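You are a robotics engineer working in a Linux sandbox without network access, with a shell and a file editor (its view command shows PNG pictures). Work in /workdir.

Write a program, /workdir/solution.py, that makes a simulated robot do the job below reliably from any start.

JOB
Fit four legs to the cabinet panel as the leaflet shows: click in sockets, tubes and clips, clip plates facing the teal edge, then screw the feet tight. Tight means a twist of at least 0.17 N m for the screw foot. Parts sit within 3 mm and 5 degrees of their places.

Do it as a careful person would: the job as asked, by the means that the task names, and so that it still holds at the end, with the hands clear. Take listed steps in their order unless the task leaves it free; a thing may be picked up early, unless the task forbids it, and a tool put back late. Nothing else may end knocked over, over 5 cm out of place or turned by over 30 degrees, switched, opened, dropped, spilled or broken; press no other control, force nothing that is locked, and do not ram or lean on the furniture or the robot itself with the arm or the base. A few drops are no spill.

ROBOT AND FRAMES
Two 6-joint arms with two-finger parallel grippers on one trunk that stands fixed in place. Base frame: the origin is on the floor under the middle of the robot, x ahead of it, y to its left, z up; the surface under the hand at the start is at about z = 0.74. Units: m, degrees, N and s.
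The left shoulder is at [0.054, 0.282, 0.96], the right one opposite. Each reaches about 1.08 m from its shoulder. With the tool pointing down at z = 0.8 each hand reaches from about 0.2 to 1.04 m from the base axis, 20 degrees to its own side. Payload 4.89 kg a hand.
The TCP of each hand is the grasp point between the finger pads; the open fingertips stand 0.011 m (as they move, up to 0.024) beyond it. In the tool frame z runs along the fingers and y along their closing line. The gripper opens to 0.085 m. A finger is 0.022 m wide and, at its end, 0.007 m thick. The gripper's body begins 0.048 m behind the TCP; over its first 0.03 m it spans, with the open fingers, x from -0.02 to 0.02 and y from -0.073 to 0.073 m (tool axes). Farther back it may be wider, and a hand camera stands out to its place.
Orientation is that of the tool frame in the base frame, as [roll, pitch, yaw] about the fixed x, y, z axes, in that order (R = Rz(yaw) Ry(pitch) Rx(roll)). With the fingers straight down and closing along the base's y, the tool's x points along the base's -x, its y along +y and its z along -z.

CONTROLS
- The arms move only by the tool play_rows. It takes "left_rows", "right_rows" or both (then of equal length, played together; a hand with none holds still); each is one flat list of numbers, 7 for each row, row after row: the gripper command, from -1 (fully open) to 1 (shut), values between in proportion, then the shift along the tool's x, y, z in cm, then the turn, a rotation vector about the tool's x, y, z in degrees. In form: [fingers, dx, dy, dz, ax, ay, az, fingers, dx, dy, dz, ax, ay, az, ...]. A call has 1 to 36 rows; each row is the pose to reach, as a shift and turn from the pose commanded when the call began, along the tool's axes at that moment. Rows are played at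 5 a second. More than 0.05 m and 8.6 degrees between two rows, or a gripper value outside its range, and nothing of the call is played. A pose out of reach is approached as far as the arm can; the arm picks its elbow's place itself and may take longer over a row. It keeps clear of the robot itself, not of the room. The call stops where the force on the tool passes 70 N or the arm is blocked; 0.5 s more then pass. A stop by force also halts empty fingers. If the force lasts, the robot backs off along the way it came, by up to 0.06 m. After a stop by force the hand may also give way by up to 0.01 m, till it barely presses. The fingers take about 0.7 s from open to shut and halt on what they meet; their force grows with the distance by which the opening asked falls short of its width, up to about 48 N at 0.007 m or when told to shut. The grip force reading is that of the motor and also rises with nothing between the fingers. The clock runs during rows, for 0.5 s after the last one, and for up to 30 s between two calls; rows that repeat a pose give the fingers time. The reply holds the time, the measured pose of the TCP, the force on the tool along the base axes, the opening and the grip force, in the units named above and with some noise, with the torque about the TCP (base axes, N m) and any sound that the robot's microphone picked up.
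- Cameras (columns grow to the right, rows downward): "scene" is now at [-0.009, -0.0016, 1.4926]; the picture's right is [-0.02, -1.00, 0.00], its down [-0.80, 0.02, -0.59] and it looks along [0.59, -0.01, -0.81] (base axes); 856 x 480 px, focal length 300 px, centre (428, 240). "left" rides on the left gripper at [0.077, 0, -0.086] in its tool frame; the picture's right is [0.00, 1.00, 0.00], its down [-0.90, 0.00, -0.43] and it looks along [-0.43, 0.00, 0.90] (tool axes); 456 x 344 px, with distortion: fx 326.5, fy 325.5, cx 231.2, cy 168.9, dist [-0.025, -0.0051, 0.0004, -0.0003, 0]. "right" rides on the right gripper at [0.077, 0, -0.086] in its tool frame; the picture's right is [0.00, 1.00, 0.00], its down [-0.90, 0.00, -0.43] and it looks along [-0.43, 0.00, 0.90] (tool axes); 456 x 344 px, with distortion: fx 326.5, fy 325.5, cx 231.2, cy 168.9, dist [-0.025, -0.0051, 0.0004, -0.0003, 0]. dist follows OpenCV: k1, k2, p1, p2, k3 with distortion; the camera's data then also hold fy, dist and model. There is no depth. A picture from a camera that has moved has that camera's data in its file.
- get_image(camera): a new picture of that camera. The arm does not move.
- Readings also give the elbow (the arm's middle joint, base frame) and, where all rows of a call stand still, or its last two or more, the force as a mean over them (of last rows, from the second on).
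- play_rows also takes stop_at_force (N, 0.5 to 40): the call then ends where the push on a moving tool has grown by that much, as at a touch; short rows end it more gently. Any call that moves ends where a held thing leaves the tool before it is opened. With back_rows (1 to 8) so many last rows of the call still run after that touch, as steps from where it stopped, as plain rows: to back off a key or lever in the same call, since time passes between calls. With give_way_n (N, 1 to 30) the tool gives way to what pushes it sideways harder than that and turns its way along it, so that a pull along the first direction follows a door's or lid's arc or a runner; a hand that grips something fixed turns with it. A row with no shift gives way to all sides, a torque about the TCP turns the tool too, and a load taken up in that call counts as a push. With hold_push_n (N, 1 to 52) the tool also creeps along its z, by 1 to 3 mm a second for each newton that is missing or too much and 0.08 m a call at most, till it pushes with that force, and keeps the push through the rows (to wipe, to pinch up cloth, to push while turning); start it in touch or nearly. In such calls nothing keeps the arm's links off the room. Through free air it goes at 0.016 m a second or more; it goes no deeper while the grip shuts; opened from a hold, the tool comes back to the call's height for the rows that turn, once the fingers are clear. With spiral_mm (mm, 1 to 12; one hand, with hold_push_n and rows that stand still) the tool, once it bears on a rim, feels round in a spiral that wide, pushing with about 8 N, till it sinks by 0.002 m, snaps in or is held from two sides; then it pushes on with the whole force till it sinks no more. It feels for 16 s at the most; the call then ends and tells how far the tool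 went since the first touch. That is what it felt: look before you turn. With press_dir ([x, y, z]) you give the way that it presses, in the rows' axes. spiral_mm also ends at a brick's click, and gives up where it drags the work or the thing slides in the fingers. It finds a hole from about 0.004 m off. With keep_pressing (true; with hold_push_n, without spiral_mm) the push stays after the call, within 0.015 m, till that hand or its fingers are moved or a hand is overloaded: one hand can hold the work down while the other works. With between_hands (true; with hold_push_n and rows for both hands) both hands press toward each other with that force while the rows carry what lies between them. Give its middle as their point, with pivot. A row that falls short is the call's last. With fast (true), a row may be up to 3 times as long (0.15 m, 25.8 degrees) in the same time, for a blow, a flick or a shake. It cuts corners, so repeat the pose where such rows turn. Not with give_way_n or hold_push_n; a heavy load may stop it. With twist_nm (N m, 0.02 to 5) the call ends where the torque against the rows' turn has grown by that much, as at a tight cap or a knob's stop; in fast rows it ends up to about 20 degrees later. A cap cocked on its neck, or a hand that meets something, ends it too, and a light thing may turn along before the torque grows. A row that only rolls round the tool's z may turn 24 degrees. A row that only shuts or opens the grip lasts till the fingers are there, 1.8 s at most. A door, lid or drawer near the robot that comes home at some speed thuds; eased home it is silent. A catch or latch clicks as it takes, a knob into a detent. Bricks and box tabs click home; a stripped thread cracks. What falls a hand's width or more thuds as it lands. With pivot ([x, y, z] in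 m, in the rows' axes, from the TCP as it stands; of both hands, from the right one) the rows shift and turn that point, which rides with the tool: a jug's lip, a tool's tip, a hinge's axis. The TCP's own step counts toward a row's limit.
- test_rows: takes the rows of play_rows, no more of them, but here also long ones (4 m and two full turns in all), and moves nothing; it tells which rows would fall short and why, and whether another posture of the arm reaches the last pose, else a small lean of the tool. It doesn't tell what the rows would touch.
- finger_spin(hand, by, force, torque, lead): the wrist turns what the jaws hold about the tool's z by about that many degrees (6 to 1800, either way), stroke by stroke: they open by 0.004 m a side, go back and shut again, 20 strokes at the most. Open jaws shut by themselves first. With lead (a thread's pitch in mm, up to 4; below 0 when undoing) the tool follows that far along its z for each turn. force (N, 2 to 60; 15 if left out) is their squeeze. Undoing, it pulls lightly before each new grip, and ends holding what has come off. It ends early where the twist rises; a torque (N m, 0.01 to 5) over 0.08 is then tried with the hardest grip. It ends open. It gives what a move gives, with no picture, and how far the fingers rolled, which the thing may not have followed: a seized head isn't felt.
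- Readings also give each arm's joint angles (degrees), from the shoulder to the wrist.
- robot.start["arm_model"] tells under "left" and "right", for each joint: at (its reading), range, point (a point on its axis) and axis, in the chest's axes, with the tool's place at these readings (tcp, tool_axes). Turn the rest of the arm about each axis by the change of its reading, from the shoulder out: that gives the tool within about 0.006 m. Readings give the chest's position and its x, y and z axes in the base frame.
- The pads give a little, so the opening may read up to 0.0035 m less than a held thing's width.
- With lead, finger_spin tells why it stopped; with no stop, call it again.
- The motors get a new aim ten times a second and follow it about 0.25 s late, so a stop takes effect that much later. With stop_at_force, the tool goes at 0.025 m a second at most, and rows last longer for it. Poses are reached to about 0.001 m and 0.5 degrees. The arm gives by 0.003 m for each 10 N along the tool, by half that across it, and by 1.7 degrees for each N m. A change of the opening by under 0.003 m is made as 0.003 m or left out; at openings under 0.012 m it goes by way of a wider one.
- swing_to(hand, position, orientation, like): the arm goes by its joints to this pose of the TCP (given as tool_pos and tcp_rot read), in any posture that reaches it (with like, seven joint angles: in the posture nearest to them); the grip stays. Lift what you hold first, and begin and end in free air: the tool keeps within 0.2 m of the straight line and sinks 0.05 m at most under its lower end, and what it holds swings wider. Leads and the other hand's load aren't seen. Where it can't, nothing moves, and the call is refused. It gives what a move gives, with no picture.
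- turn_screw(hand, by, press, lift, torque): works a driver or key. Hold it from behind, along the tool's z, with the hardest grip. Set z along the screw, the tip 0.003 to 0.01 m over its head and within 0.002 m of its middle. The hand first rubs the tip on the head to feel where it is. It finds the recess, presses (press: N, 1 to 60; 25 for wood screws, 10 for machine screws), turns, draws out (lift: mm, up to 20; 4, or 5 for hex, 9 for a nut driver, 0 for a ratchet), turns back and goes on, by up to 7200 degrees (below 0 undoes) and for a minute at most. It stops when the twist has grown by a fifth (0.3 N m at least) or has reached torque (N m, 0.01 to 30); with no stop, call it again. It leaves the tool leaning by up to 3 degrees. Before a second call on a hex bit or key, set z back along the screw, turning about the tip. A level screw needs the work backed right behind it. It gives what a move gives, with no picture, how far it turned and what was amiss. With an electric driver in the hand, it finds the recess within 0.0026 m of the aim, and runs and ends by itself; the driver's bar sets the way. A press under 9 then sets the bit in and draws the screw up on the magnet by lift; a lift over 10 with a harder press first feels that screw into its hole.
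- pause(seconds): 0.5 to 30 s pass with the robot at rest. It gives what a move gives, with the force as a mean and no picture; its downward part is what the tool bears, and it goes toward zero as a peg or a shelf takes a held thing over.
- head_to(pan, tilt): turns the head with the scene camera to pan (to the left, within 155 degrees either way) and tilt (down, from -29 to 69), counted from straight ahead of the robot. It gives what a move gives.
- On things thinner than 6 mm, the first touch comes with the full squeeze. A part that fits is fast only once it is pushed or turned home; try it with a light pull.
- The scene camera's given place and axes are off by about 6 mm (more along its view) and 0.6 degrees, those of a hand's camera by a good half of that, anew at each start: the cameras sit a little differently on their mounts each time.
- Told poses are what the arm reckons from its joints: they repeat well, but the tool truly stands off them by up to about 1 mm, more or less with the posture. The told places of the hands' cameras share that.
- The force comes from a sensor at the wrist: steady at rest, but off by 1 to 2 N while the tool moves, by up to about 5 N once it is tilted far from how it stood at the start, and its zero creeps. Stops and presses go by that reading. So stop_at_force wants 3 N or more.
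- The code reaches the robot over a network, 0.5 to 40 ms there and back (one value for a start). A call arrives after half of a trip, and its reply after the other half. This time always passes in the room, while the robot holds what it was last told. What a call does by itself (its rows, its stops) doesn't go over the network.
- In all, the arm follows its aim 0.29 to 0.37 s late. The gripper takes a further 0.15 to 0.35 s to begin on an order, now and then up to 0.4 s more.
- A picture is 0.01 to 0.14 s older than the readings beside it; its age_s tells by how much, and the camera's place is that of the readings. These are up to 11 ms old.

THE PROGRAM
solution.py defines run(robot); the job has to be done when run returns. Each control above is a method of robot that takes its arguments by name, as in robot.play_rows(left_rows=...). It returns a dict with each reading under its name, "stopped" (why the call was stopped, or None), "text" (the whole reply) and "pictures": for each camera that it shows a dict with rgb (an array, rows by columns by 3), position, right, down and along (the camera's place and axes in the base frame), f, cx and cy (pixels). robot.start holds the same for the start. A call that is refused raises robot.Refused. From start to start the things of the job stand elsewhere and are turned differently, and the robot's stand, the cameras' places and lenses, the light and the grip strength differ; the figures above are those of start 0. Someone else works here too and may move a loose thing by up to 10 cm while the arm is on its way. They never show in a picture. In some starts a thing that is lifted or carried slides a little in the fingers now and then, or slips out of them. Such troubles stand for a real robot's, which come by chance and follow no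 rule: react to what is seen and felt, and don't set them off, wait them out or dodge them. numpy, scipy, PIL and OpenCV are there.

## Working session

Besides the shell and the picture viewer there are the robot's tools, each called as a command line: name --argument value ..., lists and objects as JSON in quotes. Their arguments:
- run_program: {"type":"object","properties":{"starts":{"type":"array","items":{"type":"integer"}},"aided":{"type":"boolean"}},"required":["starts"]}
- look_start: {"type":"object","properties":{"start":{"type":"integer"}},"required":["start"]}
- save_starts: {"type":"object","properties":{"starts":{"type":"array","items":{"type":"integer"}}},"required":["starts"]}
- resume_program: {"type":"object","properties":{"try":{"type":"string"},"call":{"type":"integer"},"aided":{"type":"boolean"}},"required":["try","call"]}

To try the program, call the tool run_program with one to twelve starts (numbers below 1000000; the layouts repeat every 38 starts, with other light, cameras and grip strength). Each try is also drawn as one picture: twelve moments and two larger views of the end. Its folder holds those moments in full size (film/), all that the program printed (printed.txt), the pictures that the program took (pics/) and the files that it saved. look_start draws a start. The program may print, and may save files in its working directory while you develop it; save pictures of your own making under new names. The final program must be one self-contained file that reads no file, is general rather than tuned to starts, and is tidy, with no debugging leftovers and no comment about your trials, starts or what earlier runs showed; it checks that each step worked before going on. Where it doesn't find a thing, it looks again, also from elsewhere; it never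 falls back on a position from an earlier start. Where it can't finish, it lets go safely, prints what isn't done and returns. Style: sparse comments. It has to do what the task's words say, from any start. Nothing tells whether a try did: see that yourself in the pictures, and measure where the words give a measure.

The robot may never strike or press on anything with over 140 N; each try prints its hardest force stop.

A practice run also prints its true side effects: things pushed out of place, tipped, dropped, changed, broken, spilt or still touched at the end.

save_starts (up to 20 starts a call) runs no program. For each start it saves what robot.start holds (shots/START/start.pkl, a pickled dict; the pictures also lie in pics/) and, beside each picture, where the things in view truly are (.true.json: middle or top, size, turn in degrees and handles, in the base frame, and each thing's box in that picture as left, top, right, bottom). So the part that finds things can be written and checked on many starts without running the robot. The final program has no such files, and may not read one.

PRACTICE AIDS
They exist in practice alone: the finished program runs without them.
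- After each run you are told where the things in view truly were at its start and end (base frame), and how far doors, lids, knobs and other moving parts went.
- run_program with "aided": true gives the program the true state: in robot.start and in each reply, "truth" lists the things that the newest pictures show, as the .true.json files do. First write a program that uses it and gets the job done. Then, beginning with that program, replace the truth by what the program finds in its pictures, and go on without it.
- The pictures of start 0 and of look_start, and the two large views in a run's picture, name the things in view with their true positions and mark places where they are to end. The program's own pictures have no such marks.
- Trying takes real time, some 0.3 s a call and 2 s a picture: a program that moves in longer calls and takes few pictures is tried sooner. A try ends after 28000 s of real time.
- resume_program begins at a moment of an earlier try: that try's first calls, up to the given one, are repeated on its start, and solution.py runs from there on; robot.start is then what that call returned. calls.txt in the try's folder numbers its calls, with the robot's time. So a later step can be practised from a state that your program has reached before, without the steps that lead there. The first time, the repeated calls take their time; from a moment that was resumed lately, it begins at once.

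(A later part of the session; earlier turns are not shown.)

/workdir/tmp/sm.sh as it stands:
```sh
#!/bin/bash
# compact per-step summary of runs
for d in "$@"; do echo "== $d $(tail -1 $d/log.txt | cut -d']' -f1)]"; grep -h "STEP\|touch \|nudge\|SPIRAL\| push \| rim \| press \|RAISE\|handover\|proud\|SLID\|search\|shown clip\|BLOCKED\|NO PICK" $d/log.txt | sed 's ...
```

run_program --starts '[1089,1069,1029,1093,1024,1066,1065,1094]' --aided true

```text
start 1089: the program ran to its end; ended at 1245 s after 667 calls; force stops 0; side effects: none; picture: runs/041_start1089/film.png
truly, at the start (base frame, m): cabinet bottom panel middle [0.528, 0.011, 0.749], turned -85.0 degrees; leg socket middle [0.393, 0.249, 0.771], turned -15.0 degrees; leg tube middle [0.555, 0.231, 0.77], turned -68.0 degrees; screw foot middle [0.619, 0.29, 0.775], turned -90.0 degrees; plinth clip middle [0.529, 0.429, 0.761], turned -62.0 degrees; leg socket middle [0.367, -0.334, 0.759], turned -24.0 degrees; leg tube middle [0.63, -0.213, 0.769], turned -120.0 degrees; screw foot middle [0.402, -0.225, 0.773], turned -123.0 degrees; plinth clip middle [0.572, -0.436, 0.761], turned -139.0 degrees; leg socket middle [0.449, 0.39, 0.773], turned -90.0 degrees; leg tube middle [0.534, 0.325, 0.79], turned -90.0 degrees; screw foot middle [0.619, 0.39, 0.775], turned -90.0 degrees; leg socket middle [0.455, -0.392, 0.773], turned -90.0 degrees; leg tube middle [0.557, -0.356, 0.77], turned -86.0 degrees; screw foot middle [0.761, -0.364, 0.761], turned 38.0 degrees; parts board middle [0.519, 0.34, 0.758], turned -90.0 degrees
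truly, at the end (base frame, m): cabinet bottom panel middle [0.528, 0.01, 0.749], turned -85.0 degrees; leg socket middle [0.469, -0.101, 0.765], turned -92.0 degrees; leg tube middle [0.594, 0.122, 0.801], turned 33.0 degrees; screw foot middle [0.469, -0.101, 0.838], turned -105.0 degrees; plinth clip middle [0.464, -0.101, 0.806], turned -84.0 degrees; leg socket middle [0.594, 0.122, 0.765], turned -60.0 degrees; leg tube middle [0.469, -0.101, 0.801], turned 168.0 degrees; screw foot middle [0.45, 0.108, 0.838], turned -116.0 degrees; plinth clip middle [0.444, 0.108, 0.806], turned -84.0 degrees; leg socket middle [0.45, 0.108, 0.765], turned -100.0 degrees; leg tube middle [0.45, 0.108, 0.801], turned -150.0 degrees; screw foot middle [0.614, -0.087, 0.838], turned -162.0 degrees; leg socket middle [0.614, -0.087, 0.765], turned -90.0 degrees; leg tube middle [0.614, -0.087, 0.801], turned -165.0 degrees; screw foot middle [0.594, 0.122, 0.838], turned 29.0 degrees
All four legs are fitted and their feet are tight.

start 1069: the program ran to its end; ended at 1321 s after 716 calls; force stops 0; side effects: none; picture: runs/041_start1069/film.png
truly, at the start (base frame, m): cabinet bottom panel middle [0.496, 0.094, 0.749], turned 14.0 degrees; leg socket middle [0.357, 0.507, 0.759], turned -3.0 degrees; leg tube middle [0.624, 0.537, 0.77], turned -171.0 degrees; screw foot middle [0.665, 0.363, 0.773], turned 54.0 degrees; plinth clip middle [0.544, 0.514, 0.761], turned 44.0 degrees; leg socket middle [0.396, -0.174, 0.771], turned 92.0 degrees; leg tube middle [0.634, -0.421, 0.759], turned 71.0 degrees; screw foot middle [0.579, -0.368, 0.757], turned 84.0 degrees; plinth clip middle [0.541, -0.291, 0.761], turned -87.0 degrees; leg socket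 middle [0.459, 0.476, 0.773], turned -93.0 degrees; leg tube middle [0.544, 0.422, 0.77], turned 104.0 degrees; screw foot middle [0.628, 0.466, 0.775], turned -93.0 degrees; leg socket middle [0.429, -0.39, 0.766], turned 90.0 degrees; leg tube middle [0.514, -0.188, 0.77], turned 67.0 degrees; screw foot middle [0.742, -0.24, 0.761], turned -143.0 degrees; parts board middle [0.523, -0.217, 0.758], turned -87.0 degrees
truly, at the end (base frame, m): cabinet bottom panel middle [0.498, 0.096, 0.749], turned 14.0 degrees; leg socket middle [0.581, 0.196, 0.765], turned 29.0 degrees; leg tube middle [0.377, 0.144, 0.801], turned 30.0 degrees; screw foot middle [0.413, 0.004, 0.838], turned 55.0 degrees; plinth clip middle [0.414, -0.002, 0.806], turned 15.0 degrees; leg socket middle [0.616, 0.055, 0.765], turned 63.0 degrees; leg tube middle [0.581, 0.196, 0.801], turned 112.0 degrees; screw foot middle [0.377, 0.144, 0.838], turned -130.0 degrees; plinth clip middle [0.618, 0.049, 0.806], turned 13.0 degrees; leg socket middle [0.413, 0.004, 0.765], turned -105.0 degrees; leg tube middle [0.413, 0.004, 0.801], turned 165.0 degrees; screw foot middle [0.616, 0.055, 0.838], turned -128.0 degrees; leg socket middle [0.377, 0.144, 0.765], turned -137.0 degrees; leg tube middle [0.616, 0.055, 0.801], turned -134.0 degrees; screw foot middle [0.581, 0.196, 0.838], turned 103.0 degrees
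All four legs are fitted and their feet are tight.

start 1029: the program ran to its end; ended at 1255 s after 782 calls; force stops 0; side effects: none; picture: runs/041_start1029/film.png
truly, at the start (base frame, m): cabinet bottom panel middle [0.499, 0.035, 0.749], turned -91.0 degrees; leg socket middle [0.317, 0.343, 0.759], turned -119.0 degrees; leg tube middle [0.626, 0.59, 0.758], turned 56.0 degrees; screw foot middle [0.382, 0.249, 0.773], turned 176.0 degrees; plinth clip middle [0.49, 0.441, 0.761], turned -92.0 degrees; leg socket middle [0.408, -0.233, 0.773], turned -88.0 degrees; leg tube middle [0.342, -0.288, 0.77], turned 133.0 degrees; screw foot middle [0.496, -0.171, 0.773], turned 5.0 degrees; plinth clip middle [0.519, -0.367, 0.761], turned 167.0 degrees; leg socket middle [0.405, 0.419, 0.773], turned -92.0 degrees; leg tube middle [0.462, 0.346, 0.77], turned 74.0 degrees; screw foot middle [0.575, 0.414, 0.775], turned -92.0 degrees; leg socket middle [0.411, -0.333, 0.773], turned -88.0 degrees; leg tube middle [0.519, -0.256, 0.77], turned -91.0 degrees; screw foot middle [0.581, -0.327, 0.775], turned -88.0 degrees; parts board middle [0.48, -0.28, 0.758], turned -88.0 degrees
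truly, at the end (base frame, m): cabinet bottom panel middle [0.5, 0.038, 0.749], turned -91.0 degrees; leg socket middle [0.578, 0.142, 0.765], turned -163.0 degrees; leg tube middle [0.433, 0.144, 0.801], turned 75.0 degrees; screw foot middle [0.43, -0.066, 0.838], turned -177.0 degrees; plinth clip middle [0.424, -0.066, 0.806], turned -90.0 degrees; leg socket middle [0.575, -0.068, 0.765], turned -61.0 degrees; leg tube middle [0.575, -0.068, 0.801], turned -166.0 degrees; screw foot middle [0.433, 0.144, 0.838], turned 34.0 degrees; plinth clip middle [0.427, 0.144, 0.806], turned -91.0 degrees; leg socket middle [0.433, 0.144, 0.765], turned -93.0 degrees; leg tube middle [0.43, -0.066, 0.801], turned 44.0 degrees; screw foot middle [0.578, 0.142, 0.838], turned -119.0 degrees; leg socket middle [0.43, -0.066, 0.765], turned -77.0 degrees; leg tube middle [0.578, 0.142, 0.801], turned -32.0 degrees; screw foot middle [0.575, -0.068, 0.838], turned -72.0 degrees
All four legs are fitted and their feet are tight.

start 1093: the program ran to its end; ended at 1223 s after 649 calls; force stops 0; side effects: none; picture: runs/041_start1093/film.png
truly, at the start (base frame, m): cabinet bottom panel middle [0.504, -0.007, 0.749], turned -87.0 degrees; leg socket middle [0.48, 0.169, 0.766], turned -5.0 degrees; leg tube middle [0.424, 0.494, 0.759], turned 74.0 degrees; screw foot middle [0.578, 0.233, 0.773], turned 35.0 degrees; plinth clip middle [0.547, 0.406, 0.761], turned -91.0 degrees; leg socket middle [0.393, -0.238, 0.771], turned -128.0 degrees; leg tube middle [0.539, -0.251, 0.77], turned 171.0 degrees; screw foot middle [0.703, -0.454, 0.757], turned 80.0 degrees; plinth clip middle [0.519, -0.433, 0.761], turned 158.0 degrees; leg socket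 middle [0.462, 0.382, 0.773], turned -91.0 degrees; leg tube middle [0.519, 0.32, 0.77], turned 46.0 degrees; screw foot middle [0.632, 0.38, 0.775], turned -91.0 degrees; leg socket middle [0.455, -0.364, 0.773], turned -93.0 degrees; leg tube middle [0.543, -0.304, 0.79], turned -93.0 degrees; screw foot middle [0.625, -0.373, 0.775], turned -93.0 degrees; parts board middle [0.532, 0.332, 0.758], turned -91.0 degrees
truly, at the end (base frame, m): cabinet bottom panel middle [0.506, -0.007, 0.749], turned -88.0 degrees; leg socket middle [0.433, 0.095, 0.765], turned 1.0 degrees; leg tube middle [0.441, -0.115, 0.801], turned 157.0 degrees; screw foot middle [0.441, -0.115, 0.838], turned 25.0 degrees; plinth clip middle [0.435, -0.115, 0.806], turned -88.0 degrees; leg socket middle [0.577, 0.101, 0.765], turned -39.0 degrees; leg tube middle [0.577, 0.101, 0.801], turned -107.0 degrees; screw foot middle [0.577, 0.101, 0.838], turned -171.0 degrees; plinth clip middle [0.427, 0.095, 0.806], turned -87.0 degrees; leg socket middle [0.441, -0.115, 0.765], turned -138.0 degrees; leg tube middle [0.586, -0.109, 0.801], turned 46.0 degrees; screw foot middle [0.586, -0.109, 0.838], turned -89.0 degrees; leg socket middle [0.586, -0.109, 0.765], turned -89.0 degrees; leg tube middle [0.433, 0.095, 0.801], turned -2.0 degrees; screw foot middle [0.433, 0.095, 0.838], turned -39.0 degrees
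All four legs are fitted and their feet are tight.

start 1024: the program ran to its end; ended at 1269 s after 813 calls; force stops 0; side effects: none; picture: runs/041_start1024/film.png
truly, at the start (base frame, m): cabinet bottom panel middle [0.465, 0.047, 0.749], turned -89.0 degrees; leg socket middle [0.359, 0.433, 0.759], turned 103.0 degrees; leg tube middle [0.569, 0.294, 0.769], turned -130.0 degrees; screw foot middle [0.368, 0.292, 0.757], turned -89.0 degrees; plinth clip middle [0.534, 0.473, 0.761], turned 50.0 degrees; leg socket middle [0.515, -0.188, 0.771], turned -104.0 degrees; leg tube middle [0.686, -0.426, 0.758], turned -78.0 degrees; screw foot middle [0.362, -0.226, 0.757], turned -76.0 degrees; plinth clip middle [0.544, -0.343, 0.761], turned -90.0 degrees; leg socket middle [0.459, 0.417, 0.773], turned -87.0 degrees; leg tube middle [0.547, 0.356, 0.79], turned -87.0 degrees; screw foot middle [0.629, 0.425, 0.775], turned -87.0 degrees; leg socket middle [0.45, -0.421, 0.766], turned 80.0 degrees; leg tube middle [0.52, -0.28, 0.77], turned 153.0 degrees; screw foot middle [0.63, -0.318, 0.775], turned -90.0 degrees; parts board middle [0.531, 0.37, 0.758], turned -87.0 degrees
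truly, at the end (base frame, m): cabinet bottom panel middle [0.465, 0.047, 0.749], turned -90.0 degrees; leg socket middle [0.54, 0.152, 0.765], turned 63.0 degrees; leg tube middle [0.54, 0.152, 0.801], turned 119.0 degrees; screw foot middle [0.54, 0.152, 0.838], turned 18.0 degrees; plinth clip middle [0.389, 0.151, 0.806], turned -91.0 degrees; leg socket middle [0.397, -0.059, 0.765], turned -116.0 degrees; leg tube middle [0.397, -0.059, 0.801], turned 164.0 degrees; screw foot middle [0.542, -0.058, 0.838], turned -122.0 degrees; plinth clip middle [0.391, -0.059, 0.806], turned -90.0 degrees; leg socket middle [0.395, 0.151, 0.765], turned -98.0 degrees; leg tube middle [0.395, 0.151, 0.801], turned -125.0 degrees; screw foot middle [0.395, 0.151, 0.838], turned -91.0 degrees; leg socket middle [0.542, -0.058, 0.765], turned -142.0 degrees; leg tube middle [0.542, -0.058, 0.801], turned -134.0 degrees; screw foot middle [0.397, -0.059, 0.838], turned -82.0 degrees
All four legs are fitted and their feet are tight.

start 1066: the program ran to its end; ended at 1251 s after 681 calls; force stops 0; side effects: none; picture: runs/041_start1066/film.png
truly, at the start (base frame, m): cabinet bottom panel middle [0.466, 0.029, 0.749], turned 7.0 degrees; leg socket middle [0.339, 0.243, 0.771], turned 25.0 degrees; leg tube middle [0.611, 0.448, 0.769], turned 18.0 degrees; screw foot middle [0.499, 0.251, 0.773], turned -122.0 degrees; plinth clip middle [0.493, 0.439, 0.761], turned 81.0 degrees; leg socket middle [0.403, -0.175, 0.766], turned -156.0 degrees; leg tube middle [0.294, -0.346, 0.758], turned -161.0 degrees; screw foot middle [0.61, -0.259, 0.773], turned 156.0 degrees; plinth clip middle [0.51, -0.434, 0.761], turned -178.0 degrees; leg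 socket middle [0.405, 0.37, 0.773], turned -90.0 degrees; leg tube middle [0.5, 0.362, 0.77], turned -107.0 degrees; screw foot middle [0.575, 0.37, 0.775], turned -90.0 degrees; leg socket middle [0.405, -0.381, 0.773], turned -87.0 degrees; leg tube middle [0.487, -0.313, 0.79], turned -87.0 degrees; screw foot middle [0.576, -0.528, 0.761], turned -83.0 degrees; parts board middle [0.472, -0.328, 0.758], turned -87.0 degrees
truly, at the end (base frame, m): cabinet bottom panel middle [0.466, 0.028, 0.749], turned 6.0 degrees; leg socket middle [0.578, -0.028, 0.765], turned 43.0 degrees; leg tube middle [0.578, -0.028, 0.801], turned -179.0 degrees; screw foot middle [0.369, -0.052, 0.838], turned -144.0 degrees; plinth clip middle [0.579, -0.034, 0.806], turned 7.0 degrees; leg socket middle [0.353, 0.092, 0.765], turned 81.0 degrees; leg tube middle [0.353, 0.092, 0.801], turned -101.0 degrees; screw foot middle [0.578, -0.028, 0.838], turned 160.0 degrees; plinth clip middle [0.37, -0.058, 0.806], turned 6.0 degrees; leg socket middle [0.369, -0.052, 0.765], turned -100.0 degrees; leg tube middle [0.562, 0.116, 0.801], turned 1.0 degrees; screw foot middle [0.562, 0.116, 0.838], turned -110.0 degrees; leg socket middle [0.562, 0.116, 0.765], turned -90.0 degrees; leg tube middle [0.369, -0.052, 0.801], turned -26.0 degrees; screw foot middle [0.353, 0.092, 0.838], turned 71.0 degrees
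All four legs are fitted and their feet are tight.

start 1065: the program ran to its end; ended at 1200 s after 662 calls; force stops 0; side effects: none; picture: runs/041_start1065/film.png
truly, at the start (base frame, m): cabinet bottom panel middle [0.475, -0.05, 0.749], turned -90.0 degrees; leg socket middle [0.331, 0.191, 0.771], turned -27.0 degrees; leg tube middle [0.562, 0.139, 0.77], turned 142.0 degrees; screw foot middle [0.692, 0.201, 0.761], turned 127.0 degrees; plinth clip middle [0.471, 0.324, 0.761], turned -68.0 degrees; leg socket middle [0.41, -0.508, 0.759], turned 124.0 degrees; leg tube middle [0.456, -0.577, 0.758], turned 48.0 degrees; screw foot middle [0.485, -0.25, 0.773], turned 162.0 degrees; plinth clip middle [0.489, -0.445, 0.761], turned -90.0 degrees; leg socket middle [0.381, 0.43, 0.766], turned -71.0 degrees; leg tube middle [0.49, 0.255, 0.79], turned -90.0 degrees; screw foot middle [0.575, 0.32, 0.775], turned -90.0 degrees; leg socket middle [0.405, -0.42, 0.773], turned -90.0 degrees; leg tube middle [0.461, -0.355, 0.77], turned -11.0 degrees; screw foot middle [0.606, -0.488, 0.773], turned -155.0 degrees; parts board middle [0.475, -0.37, 0.758], turned -90.0 degrees
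truly, at the end (base frame, m): cabinet bottom panel middle [0.476, -0.051, 0.749], turned -90.0 degrees; leg socket middle [0.407, 0.054, 0.765], turned -29.0 degrees; leg tube middle [0.407, -0.156, 0.801], turned 160.0 degrees; screw foot middle [0.552, 0.054, 0.838], turned 15.0 degrees; plinth clip middle [0.401, -0.156, 0.806], turned -90.0 degrees; leg socket middle [0.407, -0.156, 0.765], turned 133.0 degrees; leg tube middle [0.552, 0.054, 0.801], turned 115.0 degrees; screw foot middle [0.407, -0.156, 0.838], turned -149.0 degrees; plinth clip middle [0.401, 0.054, 0.806], turned -89.0 degrees; leg socket middle [0.552, 0.054, 0.765], turned -102.0 degrees; leg tube middle [0.407, 0.054, 0.801], turned -93.0 degrees; screw foot middle [0.552, -0.156, 0.838], turned -86.0 degrees; leg socket middle [0.552, -0.156, 0.765], turned -85.0 degrees; leg tube middle [0.552, -0.156, 0.801], turned -150.0 degrees; screw foot middle [0.407, 0.054, 0.838], turned -112.0 degrees
All four legs are fitted and their feet are tight.

start 1094: the program ran to its end; ended at 1408 s after 984 calls; force stops 0; side effects: none; picture: runs/041_start1094/film.png
truly, at the start (base frame, m): cabinet bottom panel middle [0.444, 0.013, 0.749], turned -92.0 degrees; leg socket middle [0.463, 0.288, 0.771], turned -163.0 degrees; leg tube middle [0.28, 0.301, 0.758], turned 75.0 degrees; screw foot middle [0.304, 0.24, 0.757], turned -18.0 degrees; plinth clip middle [0.489, 0.395, 0.761], turned -90.0 degrees; leg socket middle [0.353, -0.422, 0.771], turned -23.0 degrees; leg tube middle [0.341, -0.15, 0.764], turned 91.0 degrees; screw foot middle [0.292, -0.292, 0.757], turned 109.0 degrees; plinth clip middle [0.475, -0.371, 0.761], turned -92.0 degrees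; leg socket middle [0.405, 0.37, 0.773], turned -90.0 degrees; leg tube middle [0.571, 0.441, 0.769], turned -101.0 degrees; screw foot middle [0.575, 0.37, 0.775], turned -90.0 degrees; leg socket middle [0.392, -0.344, 0.773], turned -92.0 degrees; leg tube middle [0.484, -0.301, 0.77], turned 18.0 degrees; screw foot middle [0.562, -0.348, 0.775], turned -92.0 degrees; parts board middle [0.475, 0.32, 0.758], turned -90.0 degrees
truly, at the end (base frame, m): cabinet bottom panel middle [0.441, 0.012, 0.749], turned -93.0 degrees; leg socket middle [0.377, 0.12, 0.765], turned -166.0 degrees; leg tube middle [0.522, 0.113, 0.801], turned 104.0 degrees; screw foot middle [0.522, 0.113, 0.838], turned 103.0 degrees; plinth clip middle [0.371, 0.12, 0.806], turned -92.0 degrees; leg socket middle [0.512, -0.096, 0.765], turned 5.0 degrees; leg tube middle [0.367, -0.09, 0.801], turned 5.0 degrees; screw foot middle [0.512, -0.096, 0.838], turned 11.0 degrees; plinth clip middle [0.362, -0.09, 0.806], turned -93.0 degrees; leg socket middle [0.367, -0.09, 0.765], turned -101.0 degrees; leg tube middle [0.512, -0.096, 0.801], turned 85.0 degrees; screw foot middle [0.377, 0.12, 0.838], turned -124.0 degrees; leg socket middle [0.522, 0.113, 0.765], turned -103.0 degrees; leg tube middle [0.377, 0.12, 0.801], turned -35.0 degrees; screw foot middle [0.367, -0.09, 0.838], turned -70.0 degrees
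All four legs are fitted and their feet are tight.
```

```bash
cd /workdir; ls; wc -l src/*.py; cat tmp/build.py; tmp/sm.sh runs/041_start* 2>&1 | tail -150
```

```text
__pycache__
data
exp_lib.py
lib0.py
pics
runs
shots
solution.py
src
src_021
start0
tmp
   115 src/a_base.py
   143 src/a_old.py
   182 src/b_shapes.py
   241 src/c_vision.py
   262 src/d_parts.py
    84 src/dev.py
    86 src/e_world.py
   232 src/f_arm.py
   231 src/g_cell.py
   205 src/h_grips.py
   394 src/i_job.py
  2175 total
import re
out='"""Fits four legs to the cabinet panel: sockets, tubes, clips at the teal edge, then the screw feet."""\n'
for n in 'a_base b_shapes c_vision d_parts e_world f_arm g_cell h_grips i_job'.split():
    t=''.join(l for l in open(f'/workdir/src/{n}.py') if not l.rstrip().endswith('# DEV')).strip('\n')
    out+=t+'\n\n\n'
out=out.rstrip('\n')+'\n'
open('/workdir/tmp/final.py','w').write(out)
compile(out,'final','exec')
print(len(out.splitlines()),'lines; dev refs:',len(re.findall(r'\bdev\b',out)),'max width',max(map(len,out.splitlines())))
== runs/041_start1024 [811 1263]
|s0: *|s1: n *|s2: H *|s3: n *|t0: *|t1: H *|t2: sl H sl *|t3: sl H sl *|c0: P30* y-1.7|c1: n * y-0.9|f0: 0.0|f1: -0.7|f2: S S -0.7|f3: S S S S H -0.6
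== runs/041_start1029 [780 1250]
|s0: *|s1: *|s2: <socket slipped out of the right ha> *|s3: S S S S S P30*|t0: H n *|t1: sl H *|t2: H *|t3: H *|c0: * y0.2|c1: * y0.7|f0: -0.4|f1: 0.1|f2: -0.3|f3: 0.0
== runs/041_start1065 [660 1195]
|s0: n *|s1: n *|s2: *|s3: sl H n *|t0: *|t1: H *|t2: H *|t3: H *|c0: * y1.4|c1: * y-0.4|f0: -0.5|f1: -0.3|f2: -0.4|f3: H -0.4
== runs/041_start1066 [679 1246]
|s0: *|s1: *|s2: *|s3: H *|t0: *|t1: H n *|t2: H *|t3: H *|c0: P30* y0.1|c1: P30 P42* y-0.2|f0: -0.7|f1: -0.2|f2: -0.8|f3: H -0.5
== runs/041_start1069 [714 1315]
|s0: *|s1: *|s2: *|s3: S S S H n *|t0: H *|t1: H *|t2: H *|t3: sl H *|c0: P30* y0.1|c1: P30* y-0.2|f0: 0.2|f1: 0.3|f2: H 0.3|f3: -0.2
== runs/041_start1089 [665 1239]
|s0: *|s1: n *|s2: sl n *|s3: *|t0: *|t1: H *|t2: sl H sl n *|t3: H *|c0: P30* y0.1|c1: P30* y-0.1|f0: -0.6|f1: 0.0|f2: 0.1|f3: H -0.1
== runs/041_start1093 [647 1218]
|s0: H *|s1: *|s2: n *|s3: *|t0: *|t1: H H *|t2: H *|t3: H *|c0: P30* y-0.5|c1: P30* y-0.2|f0: -0.5|f1: 0.1|f2: 0.0|f3: -0.5
== runs/041_start1094 [982 1402]
|s0: sl *|s1: n *|s2: *|s3: *|t0: H sl *|t1: <tube slipped out of the right hand> H *|t2: H *|t3: S S S S S S S S S S S sl H *|c0: P30* y0.8|c1: P30* y-0.4|f0: -0.9|f1: -0.9|f2: H -0.8|f3: H -1.0
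```

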